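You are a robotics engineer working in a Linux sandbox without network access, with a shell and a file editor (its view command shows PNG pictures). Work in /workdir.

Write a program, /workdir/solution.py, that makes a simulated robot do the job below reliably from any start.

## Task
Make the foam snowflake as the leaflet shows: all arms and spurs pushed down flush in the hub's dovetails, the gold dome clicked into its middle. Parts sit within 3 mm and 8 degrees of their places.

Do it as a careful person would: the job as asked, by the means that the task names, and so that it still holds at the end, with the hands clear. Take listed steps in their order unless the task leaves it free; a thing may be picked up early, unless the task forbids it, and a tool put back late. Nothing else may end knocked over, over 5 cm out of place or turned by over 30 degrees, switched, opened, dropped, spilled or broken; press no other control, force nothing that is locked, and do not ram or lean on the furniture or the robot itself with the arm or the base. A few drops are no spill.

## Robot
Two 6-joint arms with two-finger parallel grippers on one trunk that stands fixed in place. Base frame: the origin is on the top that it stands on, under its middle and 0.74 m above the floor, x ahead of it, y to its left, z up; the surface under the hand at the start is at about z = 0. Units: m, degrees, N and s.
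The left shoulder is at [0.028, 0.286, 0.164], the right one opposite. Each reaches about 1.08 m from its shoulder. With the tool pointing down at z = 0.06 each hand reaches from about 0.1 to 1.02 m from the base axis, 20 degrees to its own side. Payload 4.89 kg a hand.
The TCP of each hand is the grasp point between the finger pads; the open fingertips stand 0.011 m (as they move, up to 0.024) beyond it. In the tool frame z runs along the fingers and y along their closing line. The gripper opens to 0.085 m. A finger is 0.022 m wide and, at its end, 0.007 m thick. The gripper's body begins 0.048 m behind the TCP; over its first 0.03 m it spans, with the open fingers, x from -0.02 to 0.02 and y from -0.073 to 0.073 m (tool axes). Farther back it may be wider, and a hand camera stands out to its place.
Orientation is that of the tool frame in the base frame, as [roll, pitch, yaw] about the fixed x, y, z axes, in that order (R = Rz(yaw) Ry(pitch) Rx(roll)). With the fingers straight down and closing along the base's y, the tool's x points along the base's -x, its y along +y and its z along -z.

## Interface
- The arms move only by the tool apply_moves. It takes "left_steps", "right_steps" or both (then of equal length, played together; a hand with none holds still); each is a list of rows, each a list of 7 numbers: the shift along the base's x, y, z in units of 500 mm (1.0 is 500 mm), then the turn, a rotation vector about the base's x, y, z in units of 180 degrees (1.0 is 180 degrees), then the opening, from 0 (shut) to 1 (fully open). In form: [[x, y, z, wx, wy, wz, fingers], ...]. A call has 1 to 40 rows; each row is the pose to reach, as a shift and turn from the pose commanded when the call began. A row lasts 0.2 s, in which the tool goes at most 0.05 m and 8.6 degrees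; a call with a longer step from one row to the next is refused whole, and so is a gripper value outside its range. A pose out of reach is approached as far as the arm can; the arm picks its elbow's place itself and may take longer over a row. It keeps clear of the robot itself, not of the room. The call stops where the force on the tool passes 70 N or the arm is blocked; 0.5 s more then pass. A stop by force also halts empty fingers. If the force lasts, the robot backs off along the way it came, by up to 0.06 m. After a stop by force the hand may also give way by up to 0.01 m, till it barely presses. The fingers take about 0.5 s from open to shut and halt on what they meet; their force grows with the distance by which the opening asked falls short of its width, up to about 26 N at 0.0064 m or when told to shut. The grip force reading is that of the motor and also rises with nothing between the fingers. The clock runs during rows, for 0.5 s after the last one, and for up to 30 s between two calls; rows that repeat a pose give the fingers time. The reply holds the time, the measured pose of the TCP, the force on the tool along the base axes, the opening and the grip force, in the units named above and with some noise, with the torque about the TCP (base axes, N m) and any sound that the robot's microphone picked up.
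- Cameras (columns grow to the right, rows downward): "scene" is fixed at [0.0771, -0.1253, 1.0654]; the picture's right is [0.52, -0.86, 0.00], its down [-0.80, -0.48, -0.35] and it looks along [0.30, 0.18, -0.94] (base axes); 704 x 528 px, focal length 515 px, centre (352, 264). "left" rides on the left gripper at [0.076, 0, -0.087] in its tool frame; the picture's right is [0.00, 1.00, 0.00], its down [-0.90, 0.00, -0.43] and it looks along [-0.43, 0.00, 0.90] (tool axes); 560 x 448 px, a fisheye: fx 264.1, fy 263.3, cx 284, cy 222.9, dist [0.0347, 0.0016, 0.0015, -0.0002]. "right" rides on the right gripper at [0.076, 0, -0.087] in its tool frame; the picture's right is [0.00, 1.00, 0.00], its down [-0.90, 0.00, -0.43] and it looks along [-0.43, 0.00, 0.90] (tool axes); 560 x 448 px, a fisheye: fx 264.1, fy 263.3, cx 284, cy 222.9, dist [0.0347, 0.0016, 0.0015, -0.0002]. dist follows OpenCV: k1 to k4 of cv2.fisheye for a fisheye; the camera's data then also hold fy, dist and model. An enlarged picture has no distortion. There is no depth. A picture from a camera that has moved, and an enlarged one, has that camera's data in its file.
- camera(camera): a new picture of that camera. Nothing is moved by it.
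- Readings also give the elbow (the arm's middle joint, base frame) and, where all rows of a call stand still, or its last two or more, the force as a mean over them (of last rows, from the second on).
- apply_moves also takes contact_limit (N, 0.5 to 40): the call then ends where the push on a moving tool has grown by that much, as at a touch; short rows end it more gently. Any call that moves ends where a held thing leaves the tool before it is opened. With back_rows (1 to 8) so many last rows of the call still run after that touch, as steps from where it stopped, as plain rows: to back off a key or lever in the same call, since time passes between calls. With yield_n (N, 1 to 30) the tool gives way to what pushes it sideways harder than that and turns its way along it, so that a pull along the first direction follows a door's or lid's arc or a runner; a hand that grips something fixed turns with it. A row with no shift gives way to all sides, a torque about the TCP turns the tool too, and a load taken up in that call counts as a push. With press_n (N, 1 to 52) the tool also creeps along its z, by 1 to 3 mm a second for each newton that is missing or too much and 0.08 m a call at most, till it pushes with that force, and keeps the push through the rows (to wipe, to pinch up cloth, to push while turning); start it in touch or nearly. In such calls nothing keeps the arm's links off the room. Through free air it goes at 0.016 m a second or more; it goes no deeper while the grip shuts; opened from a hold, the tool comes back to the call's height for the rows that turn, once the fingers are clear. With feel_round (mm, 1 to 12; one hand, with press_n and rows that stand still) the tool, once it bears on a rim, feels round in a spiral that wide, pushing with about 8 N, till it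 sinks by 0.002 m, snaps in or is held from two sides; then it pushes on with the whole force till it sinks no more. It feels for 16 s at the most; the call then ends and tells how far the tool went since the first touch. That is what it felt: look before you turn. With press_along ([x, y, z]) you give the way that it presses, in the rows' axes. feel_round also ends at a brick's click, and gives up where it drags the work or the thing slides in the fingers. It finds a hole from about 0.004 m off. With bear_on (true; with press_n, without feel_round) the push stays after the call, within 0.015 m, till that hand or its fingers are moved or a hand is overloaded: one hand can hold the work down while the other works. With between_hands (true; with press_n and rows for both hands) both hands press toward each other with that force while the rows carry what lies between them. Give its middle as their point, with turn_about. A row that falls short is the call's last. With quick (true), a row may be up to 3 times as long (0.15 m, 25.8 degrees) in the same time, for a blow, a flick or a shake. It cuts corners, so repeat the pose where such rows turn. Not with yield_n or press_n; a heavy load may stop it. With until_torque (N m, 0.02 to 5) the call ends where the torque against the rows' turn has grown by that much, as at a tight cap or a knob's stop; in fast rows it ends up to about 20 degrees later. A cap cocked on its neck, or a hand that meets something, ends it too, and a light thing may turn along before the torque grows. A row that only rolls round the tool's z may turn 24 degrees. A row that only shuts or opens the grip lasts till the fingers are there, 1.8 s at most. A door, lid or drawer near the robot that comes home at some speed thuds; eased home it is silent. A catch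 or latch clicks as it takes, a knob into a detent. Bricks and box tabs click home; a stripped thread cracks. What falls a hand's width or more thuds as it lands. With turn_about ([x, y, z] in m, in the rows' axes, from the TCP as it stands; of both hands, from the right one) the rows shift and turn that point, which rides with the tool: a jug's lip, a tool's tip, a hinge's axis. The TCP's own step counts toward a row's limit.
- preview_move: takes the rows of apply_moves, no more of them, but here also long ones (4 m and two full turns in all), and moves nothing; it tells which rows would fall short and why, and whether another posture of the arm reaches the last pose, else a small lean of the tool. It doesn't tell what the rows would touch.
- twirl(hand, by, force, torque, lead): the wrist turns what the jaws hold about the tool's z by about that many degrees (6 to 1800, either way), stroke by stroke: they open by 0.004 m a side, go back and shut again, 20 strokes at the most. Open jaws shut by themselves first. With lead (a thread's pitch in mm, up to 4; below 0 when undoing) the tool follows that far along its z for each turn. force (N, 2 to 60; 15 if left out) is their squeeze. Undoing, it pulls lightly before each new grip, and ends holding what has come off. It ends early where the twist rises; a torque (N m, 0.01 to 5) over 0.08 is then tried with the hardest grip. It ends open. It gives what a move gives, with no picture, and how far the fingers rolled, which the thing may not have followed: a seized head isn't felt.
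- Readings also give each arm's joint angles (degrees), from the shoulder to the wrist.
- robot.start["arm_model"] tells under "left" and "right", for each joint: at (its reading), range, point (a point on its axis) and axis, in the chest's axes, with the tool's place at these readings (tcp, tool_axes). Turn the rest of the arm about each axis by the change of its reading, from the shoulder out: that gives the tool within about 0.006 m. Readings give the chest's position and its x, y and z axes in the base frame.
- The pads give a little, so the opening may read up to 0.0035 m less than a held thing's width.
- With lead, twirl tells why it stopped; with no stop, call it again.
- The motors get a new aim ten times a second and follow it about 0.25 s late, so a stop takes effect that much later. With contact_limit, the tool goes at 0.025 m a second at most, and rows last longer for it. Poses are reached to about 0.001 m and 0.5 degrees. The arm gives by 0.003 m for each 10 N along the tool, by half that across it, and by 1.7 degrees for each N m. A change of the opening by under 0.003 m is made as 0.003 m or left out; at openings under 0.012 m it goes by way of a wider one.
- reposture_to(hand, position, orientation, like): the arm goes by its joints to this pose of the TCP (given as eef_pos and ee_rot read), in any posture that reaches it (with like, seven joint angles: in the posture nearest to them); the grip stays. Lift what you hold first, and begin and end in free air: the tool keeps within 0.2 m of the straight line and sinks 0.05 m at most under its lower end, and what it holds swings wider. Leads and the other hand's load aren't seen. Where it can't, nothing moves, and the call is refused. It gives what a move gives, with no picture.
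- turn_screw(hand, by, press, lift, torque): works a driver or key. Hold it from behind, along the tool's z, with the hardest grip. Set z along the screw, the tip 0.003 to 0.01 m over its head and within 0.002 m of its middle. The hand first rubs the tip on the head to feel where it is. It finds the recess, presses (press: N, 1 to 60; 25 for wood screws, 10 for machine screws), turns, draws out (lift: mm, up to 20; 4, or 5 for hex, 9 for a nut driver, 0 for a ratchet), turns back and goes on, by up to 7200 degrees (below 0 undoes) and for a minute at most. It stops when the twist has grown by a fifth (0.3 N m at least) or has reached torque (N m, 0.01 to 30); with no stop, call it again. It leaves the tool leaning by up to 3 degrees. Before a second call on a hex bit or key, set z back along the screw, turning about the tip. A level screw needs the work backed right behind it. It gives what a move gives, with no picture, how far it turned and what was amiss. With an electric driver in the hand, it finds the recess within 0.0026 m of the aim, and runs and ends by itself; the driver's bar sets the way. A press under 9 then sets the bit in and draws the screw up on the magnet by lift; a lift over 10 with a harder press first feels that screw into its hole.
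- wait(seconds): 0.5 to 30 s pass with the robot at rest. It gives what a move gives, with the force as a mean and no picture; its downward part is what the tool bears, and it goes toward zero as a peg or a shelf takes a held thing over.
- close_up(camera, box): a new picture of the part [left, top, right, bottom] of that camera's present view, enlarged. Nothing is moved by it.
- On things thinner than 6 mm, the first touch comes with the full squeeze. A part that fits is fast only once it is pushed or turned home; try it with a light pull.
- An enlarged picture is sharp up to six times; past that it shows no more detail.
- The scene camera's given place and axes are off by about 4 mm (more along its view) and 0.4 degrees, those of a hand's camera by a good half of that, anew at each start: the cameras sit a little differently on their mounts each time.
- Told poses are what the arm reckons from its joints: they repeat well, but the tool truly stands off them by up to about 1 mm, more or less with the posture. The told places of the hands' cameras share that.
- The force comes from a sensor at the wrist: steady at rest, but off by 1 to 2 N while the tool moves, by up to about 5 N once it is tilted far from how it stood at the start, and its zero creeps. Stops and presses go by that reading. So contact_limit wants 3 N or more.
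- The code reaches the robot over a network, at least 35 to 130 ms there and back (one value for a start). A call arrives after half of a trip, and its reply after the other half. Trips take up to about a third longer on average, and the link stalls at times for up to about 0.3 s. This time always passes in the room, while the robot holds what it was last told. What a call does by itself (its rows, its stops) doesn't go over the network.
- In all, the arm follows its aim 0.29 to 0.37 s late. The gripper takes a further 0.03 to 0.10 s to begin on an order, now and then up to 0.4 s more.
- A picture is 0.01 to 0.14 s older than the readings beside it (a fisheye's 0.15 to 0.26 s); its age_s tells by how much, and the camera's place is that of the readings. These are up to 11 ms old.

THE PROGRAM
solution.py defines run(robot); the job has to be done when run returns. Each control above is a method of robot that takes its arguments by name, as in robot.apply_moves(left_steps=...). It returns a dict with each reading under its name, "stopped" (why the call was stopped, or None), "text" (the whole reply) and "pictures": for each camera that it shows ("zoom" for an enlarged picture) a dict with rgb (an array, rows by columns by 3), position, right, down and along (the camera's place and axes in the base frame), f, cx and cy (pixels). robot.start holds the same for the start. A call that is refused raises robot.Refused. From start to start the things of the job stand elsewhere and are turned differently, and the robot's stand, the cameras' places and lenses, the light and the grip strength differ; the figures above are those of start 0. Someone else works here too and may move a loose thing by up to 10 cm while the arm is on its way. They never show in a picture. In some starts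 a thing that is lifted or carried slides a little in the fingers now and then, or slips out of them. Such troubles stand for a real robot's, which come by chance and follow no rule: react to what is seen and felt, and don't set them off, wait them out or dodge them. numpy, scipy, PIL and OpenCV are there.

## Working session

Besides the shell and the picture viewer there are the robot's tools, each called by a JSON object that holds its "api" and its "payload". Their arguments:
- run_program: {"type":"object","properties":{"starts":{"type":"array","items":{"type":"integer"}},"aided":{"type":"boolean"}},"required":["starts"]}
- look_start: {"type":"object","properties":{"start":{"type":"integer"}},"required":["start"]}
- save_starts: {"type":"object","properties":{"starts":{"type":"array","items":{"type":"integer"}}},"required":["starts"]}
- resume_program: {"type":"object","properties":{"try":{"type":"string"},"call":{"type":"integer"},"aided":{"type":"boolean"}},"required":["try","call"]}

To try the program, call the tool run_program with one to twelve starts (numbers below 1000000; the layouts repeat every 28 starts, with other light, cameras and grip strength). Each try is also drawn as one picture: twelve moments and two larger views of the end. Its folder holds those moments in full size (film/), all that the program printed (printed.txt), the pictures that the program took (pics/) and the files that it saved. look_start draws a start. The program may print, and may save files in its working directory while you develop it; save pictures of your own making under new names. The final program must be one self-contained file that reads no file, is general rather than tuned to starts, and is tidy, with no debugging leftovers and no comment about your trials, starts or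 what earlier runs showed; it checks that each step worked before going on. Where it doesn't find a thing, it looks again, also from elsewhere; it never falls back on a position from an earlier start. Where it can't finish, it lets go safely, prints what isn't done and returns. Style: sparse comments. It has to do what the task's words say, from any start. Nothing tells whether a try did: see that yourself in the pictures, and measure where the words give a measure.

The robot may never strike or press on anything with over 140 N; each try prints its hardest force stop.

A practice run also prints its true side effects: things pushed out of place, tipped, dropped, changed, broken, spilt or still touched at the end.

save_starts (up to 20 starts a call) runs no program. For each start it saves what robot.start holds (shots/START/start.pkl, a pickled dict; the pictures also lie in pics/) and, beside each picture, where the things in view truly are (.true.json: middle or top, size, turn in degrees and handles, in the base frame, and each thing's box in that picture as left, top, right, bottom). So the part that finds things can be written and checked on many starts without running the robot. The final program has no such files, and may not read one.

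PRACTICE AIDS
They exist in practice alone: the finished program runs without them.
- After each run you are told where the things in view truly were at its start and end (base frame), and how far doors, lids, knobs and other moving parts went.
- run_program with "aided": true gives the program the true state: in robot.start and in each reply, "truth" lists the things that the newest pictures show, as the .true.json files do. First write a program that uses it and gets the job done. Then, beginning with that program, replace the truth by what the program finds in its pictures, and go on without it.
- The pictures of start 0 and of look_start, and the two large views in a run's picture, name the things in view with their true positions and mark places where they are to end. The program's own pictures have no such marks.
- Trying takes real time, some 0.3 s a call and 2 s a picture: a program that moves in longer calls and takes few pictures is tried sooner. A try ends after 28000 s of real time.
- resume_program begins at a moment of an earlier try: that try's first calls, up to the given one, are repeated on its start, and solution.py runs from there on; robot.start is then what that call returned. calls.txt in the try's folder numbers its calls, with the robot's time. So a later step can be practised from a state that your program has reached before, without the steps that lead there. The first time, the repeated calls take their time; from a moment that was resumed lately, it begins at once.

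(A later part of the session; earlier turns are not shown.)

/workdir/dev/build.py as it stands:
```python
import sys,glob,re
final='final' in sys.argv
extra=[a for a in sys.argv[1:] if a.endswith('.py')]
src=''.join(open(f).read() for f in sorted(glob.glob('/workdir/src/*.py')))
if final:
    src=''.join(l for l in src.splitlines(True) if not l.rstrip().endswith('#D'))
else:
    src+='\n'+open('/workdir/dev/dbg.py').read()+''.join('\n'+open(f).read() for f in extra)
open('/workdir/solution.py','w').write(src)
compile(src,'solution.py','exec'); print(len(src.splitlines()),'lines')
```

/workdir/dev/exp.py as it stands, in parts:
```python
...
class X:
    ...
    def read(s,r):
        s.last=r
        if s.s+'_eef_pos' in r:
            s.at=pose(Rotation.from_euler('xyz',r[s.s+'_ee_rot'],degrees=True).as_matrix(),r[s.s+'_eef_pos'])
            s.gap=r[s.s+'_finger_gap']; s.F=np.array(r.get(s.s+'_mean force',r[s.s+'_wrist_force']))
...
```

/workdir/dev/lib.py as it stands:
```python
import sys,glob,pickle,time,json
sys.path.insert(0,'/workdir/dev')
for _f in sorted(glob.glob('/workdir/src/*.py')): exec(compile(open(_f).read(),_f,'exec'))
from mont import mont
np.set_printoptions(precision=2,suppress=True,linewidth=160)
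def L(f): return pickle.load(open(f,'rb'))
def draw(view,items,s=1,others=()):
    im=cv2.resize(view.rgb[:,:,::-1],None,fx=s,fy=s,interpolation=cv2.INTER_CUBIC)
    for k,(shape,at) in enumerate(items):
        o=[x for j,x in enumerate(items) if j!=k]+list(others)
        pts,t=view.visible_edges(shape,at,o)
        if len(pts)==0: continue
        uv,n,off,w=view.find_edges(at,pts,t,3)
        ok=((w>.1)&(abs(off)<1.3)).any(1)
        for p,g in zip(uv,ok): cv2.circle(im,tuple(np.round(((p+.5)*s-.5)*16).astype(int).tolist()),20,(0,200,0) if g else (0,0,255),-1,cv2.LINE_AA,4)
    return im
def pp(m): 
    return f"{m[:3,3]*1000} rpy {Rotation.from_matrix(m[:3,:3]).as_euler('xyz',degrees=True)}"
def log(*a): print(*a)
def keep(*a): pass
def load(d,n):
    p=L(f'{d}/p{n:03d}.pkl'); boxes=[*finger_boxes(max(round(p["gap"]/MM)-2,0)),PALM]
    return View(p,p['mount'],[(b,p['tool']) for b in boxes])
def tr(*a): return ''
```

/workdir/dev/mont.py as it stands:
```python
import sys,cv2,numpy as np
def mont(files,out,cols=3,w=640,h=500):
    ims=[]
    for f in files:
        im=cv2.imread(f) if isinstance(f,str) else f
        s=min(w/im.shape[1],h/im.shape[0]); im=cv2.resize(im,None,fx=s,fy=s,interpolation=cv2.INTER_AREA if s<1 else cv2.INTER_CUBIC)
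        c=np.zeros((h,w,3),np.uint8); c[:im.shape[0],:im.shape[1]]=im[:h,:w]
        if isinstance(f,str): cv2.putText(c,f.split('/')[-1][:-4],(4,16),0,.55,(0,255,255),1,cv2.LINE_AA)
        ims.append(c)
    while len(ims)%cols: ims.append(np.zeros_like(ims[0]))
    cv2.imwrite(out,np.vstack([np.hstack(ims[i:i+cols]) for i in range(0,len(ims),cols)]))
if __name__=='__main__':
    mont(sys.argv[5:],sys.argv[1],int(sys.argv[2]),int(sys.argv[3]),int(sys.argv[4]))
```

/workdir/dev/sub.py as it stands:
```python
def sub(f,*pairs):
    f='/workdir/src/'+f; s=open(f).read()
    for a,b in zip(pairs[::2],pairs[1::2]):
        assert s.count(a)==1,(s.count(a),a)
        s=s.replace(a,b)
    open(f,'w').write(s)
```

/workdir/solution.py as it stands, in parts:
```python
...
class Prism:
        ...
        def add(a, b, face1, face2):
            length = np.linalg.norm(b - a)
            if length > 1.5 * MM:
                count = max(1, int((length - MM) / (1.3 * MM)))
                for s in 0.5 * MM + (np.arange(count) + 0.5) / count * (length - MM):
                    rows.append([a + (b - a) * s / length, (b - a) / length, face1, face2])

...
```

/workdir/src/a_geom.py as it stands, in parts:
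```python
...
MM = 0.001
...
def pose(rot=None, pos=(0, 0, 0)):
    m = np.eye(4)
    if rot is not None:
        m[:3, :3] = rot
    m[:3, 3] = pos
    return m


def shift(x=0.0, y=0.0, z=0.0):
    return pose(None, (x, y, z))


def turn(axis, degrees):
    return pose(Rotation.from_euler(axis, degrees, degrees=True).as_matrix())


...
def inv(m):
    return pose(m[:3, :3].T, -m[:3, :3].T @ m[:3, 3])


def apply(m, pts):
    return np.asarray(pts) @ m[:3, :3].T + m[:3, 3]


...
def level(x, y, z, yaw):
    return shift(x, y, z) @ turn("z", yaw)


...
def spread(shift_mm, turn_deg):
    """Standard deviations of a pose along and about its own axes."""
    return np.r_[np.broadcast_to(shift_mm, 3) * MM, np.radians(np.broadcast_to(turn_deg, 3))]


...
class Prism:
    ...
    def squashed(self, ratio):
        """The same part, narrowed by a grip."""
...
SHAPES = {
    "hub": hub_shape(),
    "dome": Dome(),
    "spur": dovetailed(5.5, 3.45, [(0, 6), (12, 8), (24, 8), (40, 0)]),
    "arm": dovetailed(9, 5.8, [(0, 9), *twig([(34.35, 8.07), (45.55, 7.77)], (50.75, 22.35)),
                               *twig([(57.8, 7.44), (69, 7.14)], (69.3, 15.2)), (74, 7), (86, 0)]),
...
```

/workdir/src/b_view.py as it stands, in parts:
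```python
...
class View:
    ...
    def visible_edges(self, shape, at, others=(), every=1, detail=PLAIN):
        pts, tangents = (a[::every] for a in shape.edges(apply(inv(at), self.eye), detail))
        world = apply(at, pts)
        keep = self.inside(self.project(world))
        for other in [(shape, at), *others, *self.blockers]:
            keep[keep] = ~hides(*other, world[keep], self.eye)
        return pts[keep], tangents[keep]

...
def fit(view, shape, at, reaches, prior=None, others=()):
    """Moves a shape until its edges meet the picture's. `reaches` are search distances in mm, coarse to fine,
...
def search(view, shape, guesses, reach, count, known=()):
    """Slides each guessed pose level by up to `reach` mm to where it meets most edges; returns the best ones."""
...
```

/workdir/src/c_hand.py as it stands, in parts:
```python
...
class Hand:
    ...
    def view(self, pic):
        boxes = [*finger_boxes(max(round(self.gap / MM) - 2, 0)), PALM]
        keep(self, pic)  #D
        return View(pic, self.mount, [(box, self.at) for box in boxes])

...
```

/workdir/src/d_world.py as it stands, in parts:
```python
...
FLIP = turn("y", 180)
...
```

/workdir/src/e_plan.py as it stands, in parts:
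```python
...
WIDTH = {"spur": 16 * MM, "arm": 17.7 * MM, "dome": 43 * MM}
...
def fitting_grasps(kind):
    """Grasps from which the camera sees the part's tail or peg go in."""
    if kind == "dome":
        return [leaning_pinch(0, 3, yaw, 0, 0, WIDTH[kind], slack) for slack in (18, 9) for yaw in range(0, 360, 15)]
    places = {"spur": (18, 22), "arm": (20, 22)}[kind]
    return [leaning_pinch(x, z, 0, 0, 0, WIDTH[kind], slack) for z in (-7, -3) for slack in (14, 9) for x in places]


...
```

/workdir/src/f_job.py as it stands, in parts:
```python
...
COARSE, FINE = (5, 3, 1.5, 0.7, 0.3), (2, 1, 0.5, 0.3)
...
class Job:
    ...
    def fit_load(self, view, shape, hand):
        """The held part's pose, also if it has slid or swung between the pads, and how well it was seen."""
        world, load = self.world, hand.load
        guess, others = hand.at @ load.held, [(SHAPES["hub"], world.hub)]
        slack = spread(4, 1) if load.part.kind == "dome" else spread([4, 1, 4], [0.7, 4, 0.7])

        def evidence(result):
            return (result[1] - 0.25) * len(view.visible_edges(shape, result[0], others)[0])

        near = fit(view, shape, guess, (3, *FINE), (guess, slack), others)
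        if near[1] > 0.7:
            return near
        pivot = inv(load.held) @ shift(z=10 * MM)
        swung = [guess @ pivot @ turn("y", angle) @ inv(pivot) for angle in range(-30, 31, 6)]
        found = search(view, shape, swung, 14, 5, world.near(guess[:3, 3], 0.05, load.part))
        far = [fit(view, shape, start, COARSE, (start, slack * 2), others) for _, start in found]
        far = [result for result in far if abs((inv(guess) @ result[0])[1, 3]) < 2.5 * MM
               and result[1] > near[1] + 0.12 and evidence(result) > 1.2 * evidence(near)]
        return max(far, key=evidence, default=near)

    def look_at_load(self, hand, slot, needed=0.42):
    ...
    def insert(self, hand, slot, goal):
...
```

View /workdir/pics/t34.png

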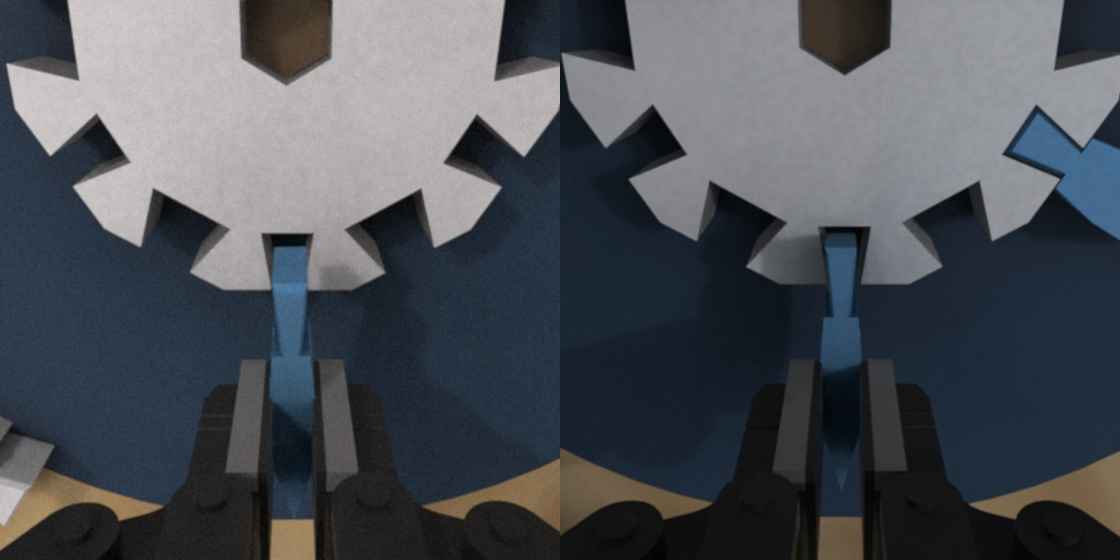

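```bash
cd /workdir; cat dev/flipbelief.py; cat dev/drops.py; sed -n 60,90p runs/042_start447/log.txt | cut -c1-200; cat > dev/t35.py <<'E'
exec(open('/workdir/dev/lib.py').read())
ims=[]
for d,n,hub in (('runs/042_start447',34,level(.37691,.08107,.022,-89.8)),('runs/042_start441',78,level(.3768,-.021,.022,-90))):
    v=load(d,n); p=L(f'{d}/p{n:03d}.pkl')
    shape=SHAPES['spur'].squashed((p['gap']+.2*MM)/.016)
    for g in fitting_grasps('spur')[:2]:
        guess=p['tool']@inv(g.tool)
        slack=spread([4,1,4],[.7,4,.7])
        at,q=fit(v,shape,guess,(3,*FINE),(guess,slack),[(SHAPES['hub'],hub)])
        print(pp(guess@shift(*shape.middle)),'|',pp(inv(guess)@at),q)
        ims.append(draw(v,[(shape,at)]))
cv2.imwrite('pics/t35.png',np.hstack([cv2.resize(i[200:,180:400],None,fx=1.6,fy=1.6) for i in ims]))
E
python dev/t35.py
```

```text
# dev only: believe a spur that was put on its side to lie the other way round
_put = Job.put_down
def _fput(self, hand, goal):
    _put(self, hand, goal)
    p = self.world.loose[-1]
    if p.upset and p.kind == "spur":
        p.at = p.at @ shift(0.016) @ turn("y", 180) @ shift(-0.016); log("note FLIPPED")
Job.put_down = _fput
# dev only: open the fingers at a random moment of some carries
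_rng = np.random.default_rng(); _left = [3]; _arm = [False]
_steps, _travel = Hand.steps, Job.travel
def _dsteps(self, rows):
    out = _steps(self, rows)
    if _arm[0] and len(rows) > 6:
        _arm[0] = False
        r = out[self.name + "_steps"]; k = int(len(r) * _rng.uniform(0.35, 1.0)) - 1
        for row in r[k:k + 3]: row[6] = 0.75
        log("note DROP", self.load.part.kind)
    return out
def _dtravel(self, hand, goal, opening=None, rest=3):
    if hand.load and _left[0] and _rng.random() < (0.5 if hand.load.part.kind == "dome" else 0.22):
        _left[0] -= 1; _arm[0] = True
        _travel(self, hand, goal, opening, 3); _arm[0] = False
        hand.grip(0); self.check_load(hand)
    else:
        _travel(self, hand, goal, opening, rest)
Hand.steps, Job.travel = _dsteps, _dtravel
  50    pic 20 l (560, 560)
  50 identify arm [451.77 383.64  28.  ] 0.91 [451.6  381.75  22.  ] rpy [ 0.    0.   93.12]TRUE [452. 381.  22.] yaw 93 tilt 0 seen-true [-0.4   0.75  0.  ]
  50    pic 21 l (560, 560)
  50 identify arm [366.91 384.77  28.  ] 0.90 [366.52 381.13  22.  ] rpy [ 0.    0.   85.15]TRUE [367. 381.  22.] yaw 85 tilt 0 seen-true [-0.48  0.13  0.  ]
  50    pic 22 l (560, 560)
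  50    pic 23 l (560, 560)
  50 identify arm [ 186.52 -134.57   28.  ] 0.08 [ 214.99 -132.46   28.46] rpy [   1.78    1.71 -105.61]TRUE [ 181. -141.   10.] yaw -60 tilt 0 seen-true [33.99  8.54 18.46]
  59    mv l [330.3 400.4 239.9] err [-0.3  -0.33  0.1  -0.    0.2   0.1 ] F [-0.1 -0.6  0.3] gap 0.0 
  59    pic 24 l (448, 560)
  62    mv l [490.3 360.8 259.5] err [-0.3   0.07  0.5   0.1  -0.1   0.2 ] F [-0.1 -0.2  0.4] gap 0.0 
  62    pic 25 l (448, 560)
  65    mv l [350.2 599.7 339.8] err [-0.2 -0.3  0.2  0.2 -0.2  0.2] F [ 0.   0.  -0.2] gap 0.0 
  71    mv r [289.8   0.6 239.8] err [ 0.2  -0.13  0.2   0.1  -0.1   0.1 ] F [ 0.2 -0.4  0.1] gap 0.0 
  71    pic 26 r (448, 560)
  71    pic 27 r (560, 560)
  71 identify spur [ 475.59 -308.98   28.  ] 0.93 [ 471.83 -305.62   22.  ] rpy [   0.      0.   -179.94]TRUE [ 474. -309.   22.] yaw -180 tilt 0 seen-true [-2.17  3.38  0.  ]
  71    pic 28 r (560, 560)
  71    pic 29 r (560, 560)
  71 identify spur [ 205.64 -255.59   28.  ] 0.98 [ 202.25 -270.12   13.77] rpy [  89.61   16.71 -126.12]TRUE [ 202. -274.   11.] yaw -126 tilt 90 seen-true [0.25 3.88 2.77]
  71    pic 30 r (560, 560)
  71 identify arm [ 348.94 -264.33   28.  ] 0.95 [ 350.51 -262.07   22.  ] rpy [  0.     0.   -81.31]TRUE [ 351. -265.   22.] yaw -81 tilt 0 seen-true [-0.49  2.93  0.  ]
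  71    pic 31 r (560, 560)
  71 identify arm [ 185.57 -138.55   28.  ] 0.89 [ 181.31 -140.12   10.  ] rpy [  0.     0.   -59.45]TRUE [ 181. -141.   10.] yaw -60 tilt 0 seen-true [0.31 0.88 0.  ]
  71    pic 32 r (560, 560)
  71 identify dome [ 541.73 -227.07   28.  ] 0.95 [ 543.44 -228.46   30.  ] rpy [ 0.    0.   -0.01]TRUE [ 546. -231.   28.] yaw 75 tilt 0 seen-true [-2.56  2.54 -0.  ]
  71 survey [] ['spur', 'spur', 'spur', 'spur', 'arm', 'arm', 'arm', 'arm', 'spur', 'spur', 'arm', 'arm', 'dome'] missing []
  80    mv r [ 349.8 -599.9  339.7] err [ 0.2  0.1  0.3 -0.2  0.  -0. ] F [-0.2 -0.6 -0.6] gap 0.0 
  80 PLAN left spur [292.88  63.69  22.  ] rpy [  0.     0.   -79.62] slot 10 lean 0 roll 0 w 16 skew 0 
  84    mv l [293.8  58.8  99.2] err [ 0.02  0.03  0.39  0.1  -0.1  -0.02] F [-0.3 -0.6  0.1] gap 45.2 
  84    pic 33 l (560, 560)
  84    again spur [-0.73 -0.52  0.16] rpy [-0.31 -0.17 -0.02] TRUE [292.  63.  22.] yaw -80 tilt 0 seen-true [0.23 1.31 0.2 ] 0.99
[412.38  21.36  55.61] rpy [ -0.4   0.  -59.8] | [-2.15  0.43  0.86] rpy [-0.03  0.33  0.02] 0.3878231942653656
[410.37  24.82  55.61] rpy [ -0.4   0.  -59.8] | [ 0.93  0.61 -1.22] rpy [-0.19  1.07  0.53] 0.8084177374839783
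[412.92  39.45  55.13] rpy [ 0.2  0.2 60. ] | [-2.46  0.05  1.28] rpy [ 0.04  1.28 -0.15] 0.23999999463558197
[410.92  35.98  55.14] rpy [ 0.2  0.2 60. ] | [ 0.09  0.13 -3.49] rpy [ 0.46  0.09 -0.54] 0.5018903613090515
```

View /workdir/pics/t35.png

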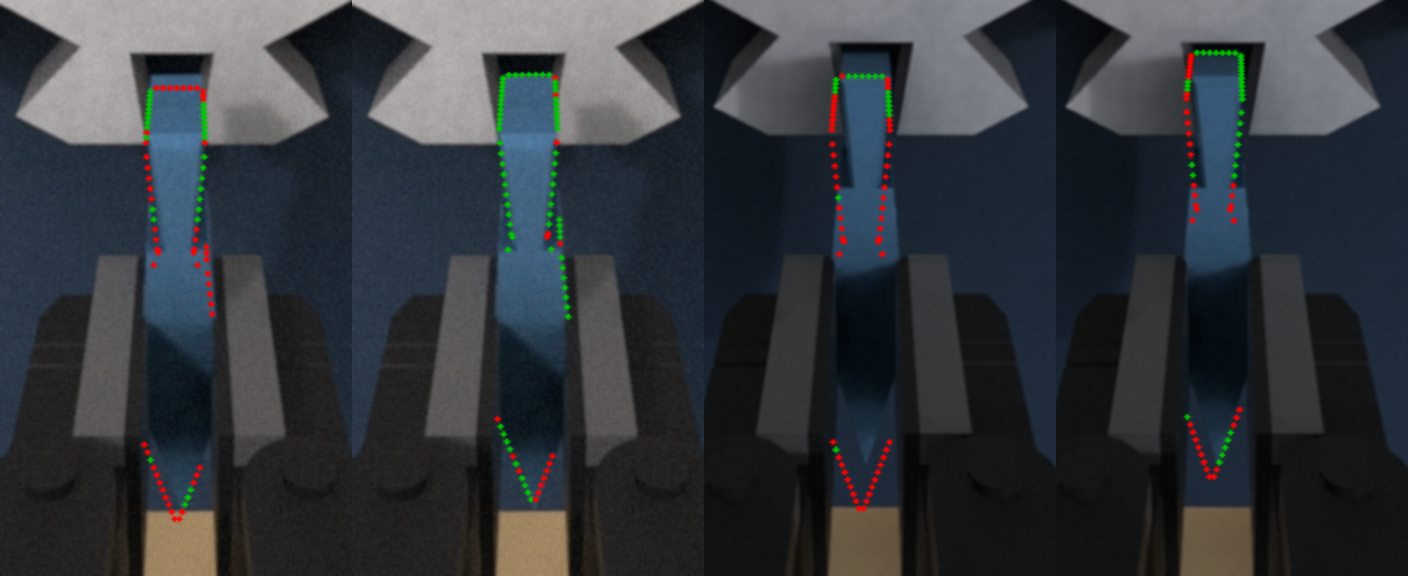

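```bash
cd /workdir; ls runs | sed 's/_.*//' | uniq -c | tr '\n' ' '; grep -l "load .*TRUE" runs/*/log.txt | wc -l; cat > dev/t36.py <<'E'
exec(open('/workdir/dev/lib.py').read())
import re
def nums(s): return [float(x) for x in re.findall(r'-?\d+\.?\d*(?:e-?\d+)?',s)]
cases=[]
for f in sorted(glob.glob('runs/0[2-4]*/log.txt')):
    d=f[:-8]; lines=open(f).read().splitlines(); held=None; kind=None; hub=None; n=None
    for l in lines:
        w=l.split()
        if len(w)<2: continue
        if w[1]=='PLAN': kind=w[3]; held=None
        if w[1]=='pic': n=int(w[2])
        if w[1]=='hub' and 'found' not in l:
            v=nums(l.split('TRUE')[0]); hub=pose(Rotation.from_euler('xyz',v[4:7],degrees=True).as_matrix(),np.array(v[1:4])*MM)
        if w[1]=='load' and 'TRUE' in l and kind in('spur','arm'):
            v=nums(l); 
            if len(v)!=16: continue
            try: p=L(f'{d}/p{n:03d}.pkl')
            except Exception: continue
            delta=pose(Rotation.from_euler('xyz',v[4:7],degrees=True).as_matrix(),np.array(v[1:4])*MM)
            rot=(p['tool']@(FLIP if held is None else held))
            at=pose((rot@delta)[:3,:3]); at[:3,3]=(np.array(v[7:10])+v[12:15])*MM-at[:3,:3]@SHAPES[kind].middle
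            guess=at@inv(delta); held=inv(p['tool'])@at
            cases.append(dict(d=d,n=n,kind=kind,guess=guess,hub=hub,true=np.array(v[7:10])*MM,tilt=v[11],err=np.array(v[12:15]),q=v[15],delta=delta))
pickle.dump(cases,open('dev/loadcases.pkl','wb'))
print(len(cases),sum(c['q']<0.7 for c in cases),sum(np.linalg.norm(c['err'])>6 for c in cases),sum(np.linalg.norm(c['delta'][:3,3])>.006 for c in cases))
for c in cases:
    if np.linalg.norm(c['err'])>6 or np.linalg.norm(c['delta'][:3,3])>.006: print(c['d'],c['n'],c['kind'],pp(c['delta']),c['err'],c['tilt'],c['q'])
E
python dev/t36.py
```

```text
     10 018      12 019       1 020       1 021       8 022       8 023      12 024       4 025       8 026       1 027       1 028       1 029       1 030       1 031      12 032       2 033       2 034       4 035       1 036       8 037       1 038       1 039       1 040      12 041       6 042 89
2220 137 4 3
runs/023_start83 100 spur [-0.05  0.12 -6.91] rpy [ 0.03 -5.13 -0.22] [ 1.52  0.02 -0.01] 5.0 0.92
runs/037_start346 338 arm [-3.81 -0.11 -2.61] rpy [ 0.05 -9.79  0.11] [-0.04  1.6  10.39] 1.0 0.73
runs/037_start346 339 arm [-0.82  0.28 -0.25] rpy [-0.03  3.37  0.01] [0.52 0.24 8.68] 9.0 0.83
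runs/042_start441 78 spur [-2.84  0.01  1.61] rpy [ 0.07  1.15 -0.21] [-0.38 -1.89 12.74] 9.0 0.24
runs/042_start447 34 spur [ 3.92  1.17 21.2 ] rpy [-0.86  7.71  1.18] [ 4.54 -3.95 19.28] 1.0 0.59
runs/042_start447 199 arm [-5.33 -0.13  3.55] rpy [-0.21  0.66 -0.11] [1.03 1.18 2.86] 1.0 0.88
```

```bash
cd /workdir; cat > dev/t37.py <<'E'
exec(open('/workdir/dev/lib.py').read())
cases=[c for c in L('dev/loadcases.pkl') if c['q']<0.74 or np.linalg.norm(c['err'])>5 or np.linalg.norm(c['delta'][:3,3])>.005]
def fl(view,shape,guess,held,hub,extra):
    others=[(SHAPES['hub'],hub)]; slack=spread([4,1,4],[.7,4,.7])
    ev=lambda r:(r[1]-.25)*len(view.visible_edges(shape,r[0],others)[0])
    near=fit(view,shape,guess,(3,*FINE),(guess,slack),others)
    if near[1]>.7: return near
    pivot=inv(held)@shift(z=10*MM)
    swung=[guess@pivot@turn('y',a)@inv(pivot) for a in range(-30,31,6)]
    found=search(view,shape,swung,14,5,others)
    far=[fit(view,shape,s,COARSE,(s,slack*2),others) for _,s in found]
    if extra:
        slid=[guess@shift(x*MM,0,z*MM) for x in(-4,0,4) for z in (0,-6,-12)]
        far+=[fit(view,shape,s,(3,*FINE),(s,slack*2),others) for s in slid]
    far=[r for r in far if abs((inv(guess)@r[0])[1,3])<2.5*MM and r[1]>near[1]+.12 and ev(r)>1.2*ev(near)]
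    return max(far,key=ev,default=near)
print(len(cases))
for c in cases:
    v=load(c['d'],c['n']); p=L(f"{c['d']}/p{c['n']:03d}.pkl")
    shape=SHAPES[c['kind']].squashed(min((p['gap']+.2*MM)/WIDTH[c['kind']],1))
    r=[fl(v,shape,c['guess'],inv(p['tool'])@c['guess'],c['hub'],e) for e in(0,1)]
    e=[(apply(a,shape.middle)-c['true'])*1000 for a,_ in r]
    if np.linalg.norm(e[0]-e[1])>.3 or np.linalg.norm(e[0])>5: print(c['d'],c['n'],c['kind'],'old',e[0],'%.2f'%r[0][1],'new',e[1],'%.2f'%r[1][1],flush=True)
E
timeout 560 python dev/t37.py
```

```text
315
runs/022_start57 70 spur old [-0.46 -1.02 -0.18] 0.57 new [ 6.84 -0.95 -8.2 ] 0.71
runs/022_start61 37 spur old [ 0.57 -0.09 -1.2 ] 0.68 new [ 0.82  0.49 -2.88] 0.83
runs/022_start61 52 spur old [ 1.09 -0.35 -1.01] 0.67 new [ 1.52 -0.34 -2.07] 0.79
runs/023_start58 41 spur old [ 0.11 -0.55 -0.13] 0.60 new [ 0.14 -0.84 -1.12] 0.74
runs/023_start80 96 spur old [ 1.14 -0.57 -1.2 ] 0.58 new [ 1.43 -0.74 -1.97] 0.71
runs/025_start137 48 spur old [-0.29 -0.36 -0.17] 0.61 new [ 2.23 -0.42 -3.16] 0.80
runs/025_start165 53 spur old [-2.58  0.29  1.63] 0.61 new [ 1.92  0.21 -3.47] 0.75
runs/025_start193 49 spur old [-0.8  -0.72  1.35] 0.65 new [-0.77 -0.66  0.61] 0.82
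runs/026_start122 86 spur old [-1.25  0.18  1.04] 0.64 new [ 0.06  0.09 -0.77] 0.77
runs/026_start249 40 spur old [ 0.23 -0.16  0.07] 0.68 new [0.67 0.69 0.79] 0.88
runs/035_start325 70 spur old [-1.11  0.37  1.33] 0.51 new [ 0.78  0.41 -0.74] 0.70
runs/037_start336 80 spur old [ 0.66  0.6  -0.39] 0.62 new [ 4.2  0.7 -4.9] 0.77
runs/037_start346 171 spur old [ 0.6   0.11 -0.29] 0.69 new [-2.89  5.99 -7.85] 0.86
runs/037_start346 301 spur old [-0.43 -1.99  1.46] 0.66 new [ 1.23  1.22 -2.92] 0.84
runs/037_start346 338 arm old [0.01 1.26 3.36] 0.78 new [0.03 1.65 1.48] 0.79
runs/037_start346 339 arm old [0.52 0.23 8.66] 0.84 new [0.52 0.23 8.66] 0.84
runs/037_start348 110 spur old [-2.61  0.11  1.99] 0.64 new [-0.58  0.15 -0.39] 0.84
runs/037_start356 177 arm old [ 0.38 -1.03  3.35] 0.76 new [ 0.3  -1.45  1.79] 0.79
runs/037_start359 150 spur old [ 0.58 -0.14  0.18] 0.62 new [-1.08  3.03 -3.86] 0.76
runs/037_start359 164 spur old [ 0.28 -1.36 -1.37] 0.68 new [ 0.52 -0.96 -2.56] 0.81
runs/037_start359 166 spur old [-0.47 -1.92  0.29] 0.49 new [ 3.49  5.21 -8.93] 0.75
runs/037_start359 172 spur old [-1.63 -1.39  0.98] 0.49 new [ 1.29 -1.6  -2.52] 0.70
runs/037_start361 113 spur old [-1.23  0.61  0.86] 0.53 new [ 1.61  0.53 -2.58] 0.76
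runs/041_start401 55 spur old [-0.91  0.77 -0.29] 0.57 new [  3.41   8.44 -10.15] 0.70
runs/041_start403 39 spur old [-0.31 -0.24  1.51] 0.58 new [ 5.08  0.01 -4.66] 0.76
runs/041_start404 101 spur old [-0.32  0.76 -0.62] 0.68 new [-0.43  1.18 -1.66] 0.82
runs/041_start405 43 spur old [ 0.2   0.71 -0.43] 0.66 new [-0.4   1.68  0.64] 0.85
runs/041_start410 92 arm old [ 0.48 -0.77 -0.5 ] 0.69 new [-0.09 -0.44 -0.07] 0.82
runs/041_start411 34 spur old [ 0.11  0.46 -0.72] 0.60 new [ 0.42  0.5  -1.49] 0.76
runs/042_start432 86 spur old [-0.52 -0.47 -0.61] 0.50 new [ 0.5  -0.77 -1.99] 0.65
runs/042_start438 90 spur old [-1.05 -0.43  1.07] 0.62 new [ 2.64  6.01 -7.31] 0.79
runs/042_start438 176 spur old [ 0.23 -1.15 -0.39] 0.63 new [ 0.76 -1.2  -1.62] 0.80
runs/042_start441 78 spur old [-0.33 -1.77 12.36] 0.24 new [-0.38 -0.61  0.17] 0.76
runs/042_start441 112 spur old [ 0.07 -0.18  0.28] 0.55 new [ 2.87 -0.17 -2.83] 0.77
runs/042_start447 34 spur old [-1.49  3.7   6.08] 0.59 new [ 0.51  1.46 -1.68] 0.83
runs/042_start447 168 spur old [-0.19 -0.2   0.91] 0.65 new [-0.44  0.24 -0.47] 0.87
runs/042_start447 171 spur old [ 0.67  0.33 -0.71] 0.68 new [ 0.52  0.58 -1.5 ] 0.81
runs/042_start447 200 arm old [2.18 1.49 4.36] 0.88 new [2.18 1.49 4.36] 0.88
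```

```bash
cd /workdir; sed -i 's/    if extra:/    if extra and near[1]<.45:/; s/if np.linalg.norm(e\[0\]-e\[1\])>.3 or np.linalg.norm(e\[0\])>5:/if np.linalg.norm(e[0]-e[1])>.05 or r[0][1]<.48:/' dev/t37.py; timeout 560 python dev/t37.py
```

```text
315
runs/037_start346 338 arm old [0.01 1.26 3.36] 0.78 new [0.03 1.65 1.48] 0.79
runs/037_start356 177 arm old [ 0.38 -1.03  3.35] 0.76 new [ 0.3  -1.45  1.79] 0.79
runs/042_start441 78 spur old [-0.33 -1.77 12.36] 0.24 new [-0.38 -0.61  0.17] 0.76
runs/042_start447 34 spur old [-1.49  3.7   6.08] 0.59 new [ 0.51  1.46 -1.68] 0.83
```

```bash
cd /workdir; cat > /tmp/e.py <<'E'
import sys; sys.path.insert(0,'/workdir/dev')
from sub import sub
sub('f_job.py', """        far = [fit(view, shape, start, COARSE, (start, slack * 2), others) for _, start in found]
""", """        far = [fit(view, shape, start, COARSE, (start, slack * 2), others) for _, start in found]
        if near[1] < 0.45:
            slid = [guess @ shift(x * MM, 0, z * MM) for x in (-4, 0, 4) for z in (0, -6, -12)]
            far += [fit(view, shape, start, (3, *FINE), (start, slack * 2), others) for start in slid]
""")
E
python /tmp/e.py; python dev/build.py final; cp solution.py dev/final_043.py
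awk 'length>120{print FILENAME": "FNR}' solution.py; grep -nE "(^|[^.a-z_])(log|logmove|keep|pp|tr)\(|#D|truth|open\(|pickle" solution.py; grep -n "#" solution.py | cut -c1-170; python -m pyflakes solution.py 2>&1 | head
```

```text
1677 lines
18:ROUGH, PLAIN, FINEST = range(3)  # how many of a shape's edges are looked for
21:# ---------------------------------------------------------------- poses (4x4 matrices)
90:# ---------------------------------------------------------------- shapes
189:    LEANING, OVERTURNED = 35, 161  # its tilt when it rests on rim and peg, and on its cap
276:# Arms and spurs have their origin between the shoulders and x towards the tip.
286:# ---------------------------------------------------------------- pictures and model fitting
403:# ---------------------------------------------------------------- finding things
405:# The logarithm of blue over red.
522:# ---------------------------------------------------------------- the arms
722:# ---------------------------------------------------------------- what is where
728:# The kit's fixed parts, from the point of the table under the hub.
837:# ---------------------------------------------------------------- planning
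843:TWIG_SPANS = {50.75: 53.7 * MM, 69.3: 39.4 * MM}  # by their place along an arm, in mm
849:    tool: np.ndarray  # in the part's frame, once the fingers are shut
852:    roll: float = 0  # about the part's length, when it is put down
853:    skew: np.ndarray = field(default_factory=lambda: np.eye(4))  # how the fingers turn the part as they shut
898:# Grasps of an upset part that turn it as the hand leans over, so far that it falls the right way up.
956:        self.failed = []  # tool poses that did not lead to a hold
1098:# ---------------------------------------------------------------- the job
1103:SURE = 0.75  # the share of a part's edges that has to show
1105:# Places to look from: x, y to the hand's own side of the hub, z, and the hand's turn to that side.
1115:    held: np.ndarray  # the part's pose in the tool frame
1116:    sight: np.ndarray = None  # the camera's line of sight to it, likewise
1136:        self.home = set()  # the slots whose part is known to be down
1140:    # ------------------------------------------------------------ getting about
1173:    # ------------------------------------------------------------ looking
1416:        # Depth rests on the width of squashed foam. Its error shows whenever the part has not slid across the view.
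1423:    # ------------------------------------------------------------ handling
1463:        for _ in range(3):  # the force reading wavers in motion, so a touch that comes too early is tried again
1590:    # ------------------------------------------------------------ the order of work
1619:        self.planner.failed.append(grasp.on(part))  # until the part is seen to lie as planned
python3.13: No module named pyflakes
```

```bash
cd /workdir; python - <<'E'
import ast,re,collections
s=open('solution.py').read(); t=ast.parse(s)
words=collections.Counter(re.findall(r'[A-Za-z_]\w*',s))
defs=set()
for n in ast.walk(t):
    if isinstance(n,(ast.FunctionDef,ast.ClassDef)): defs.add(n.name)
    if isinstance(n,ast.Name) and isinstance(n.ctx,ast.Store): defs.add(n.id)
    if isinstance(n,ast.Attribute) and isinstance(n.ctx,ast.Store): defs.add(n.attr)
    if isinstance(n,ast.alias): defs.add(n.asname or n.name)
print([d for d in defs if words[d]<2])
for f in ast.walk(t):
    if isinstance(f,ast.FunctionDef):
        st={n.id for n in ast.walk(f) if isinstance(n,ast.Name) and isinstance(n.ctx,ast.Store)}|{a.arg for a in f.args.args}
        ld={n.id for n in ast.walk(f) if isinstance(n,ast.Name) and isinstance(n.ctx,ast.Load)}
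        u=st-ld-{'_','self'}
        if u: print(f.name,u)
E
grep -n -B2 -A2 "as why" solution.py
```

```text
[]
662-        try:
663-            reply = self.robot.preview_move(**self.steps(self.offsets(path)))
664:        except self.robot.Refused as why:
665-            return False
666-        return "every row is in reach" in reply["text"]
--
1650-                        return
1651-                    known = world.next_kind() is None
1652:            except (Setback, self.robot.Refused, ValueError) as why:
1653-                print(f"Looking again: {why}.")
1654-                known, setbacks = False, setbacks + 1
--
1661-                try:
1662-                    action(hand)
1663:                except (Setback, self.robot.Refused) as why:
1664-                    print(f"The {hand.name} hand did not get clear: {why}.")
1665-
```

```bash
cd /workdir; cat > /tmp/e.py <<'E'
import sys; sys.path.insert(0,'/workdir/dev')
from sub import sub
sub('c_hand.py', """        except self.robot.Refused as why:
            log("preview refused", why)  #D
""", """        except self.robot.Refused:
            log("preview refused")  #D
""")
E
python /tmp/e.py; python dev/build.py final; cp solution.py dev/final_043.py; md5sum solution.py
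```

```text
1677 lines
204b5d1a4f7a1cc147eeb11e106c67a5  solution.py
```

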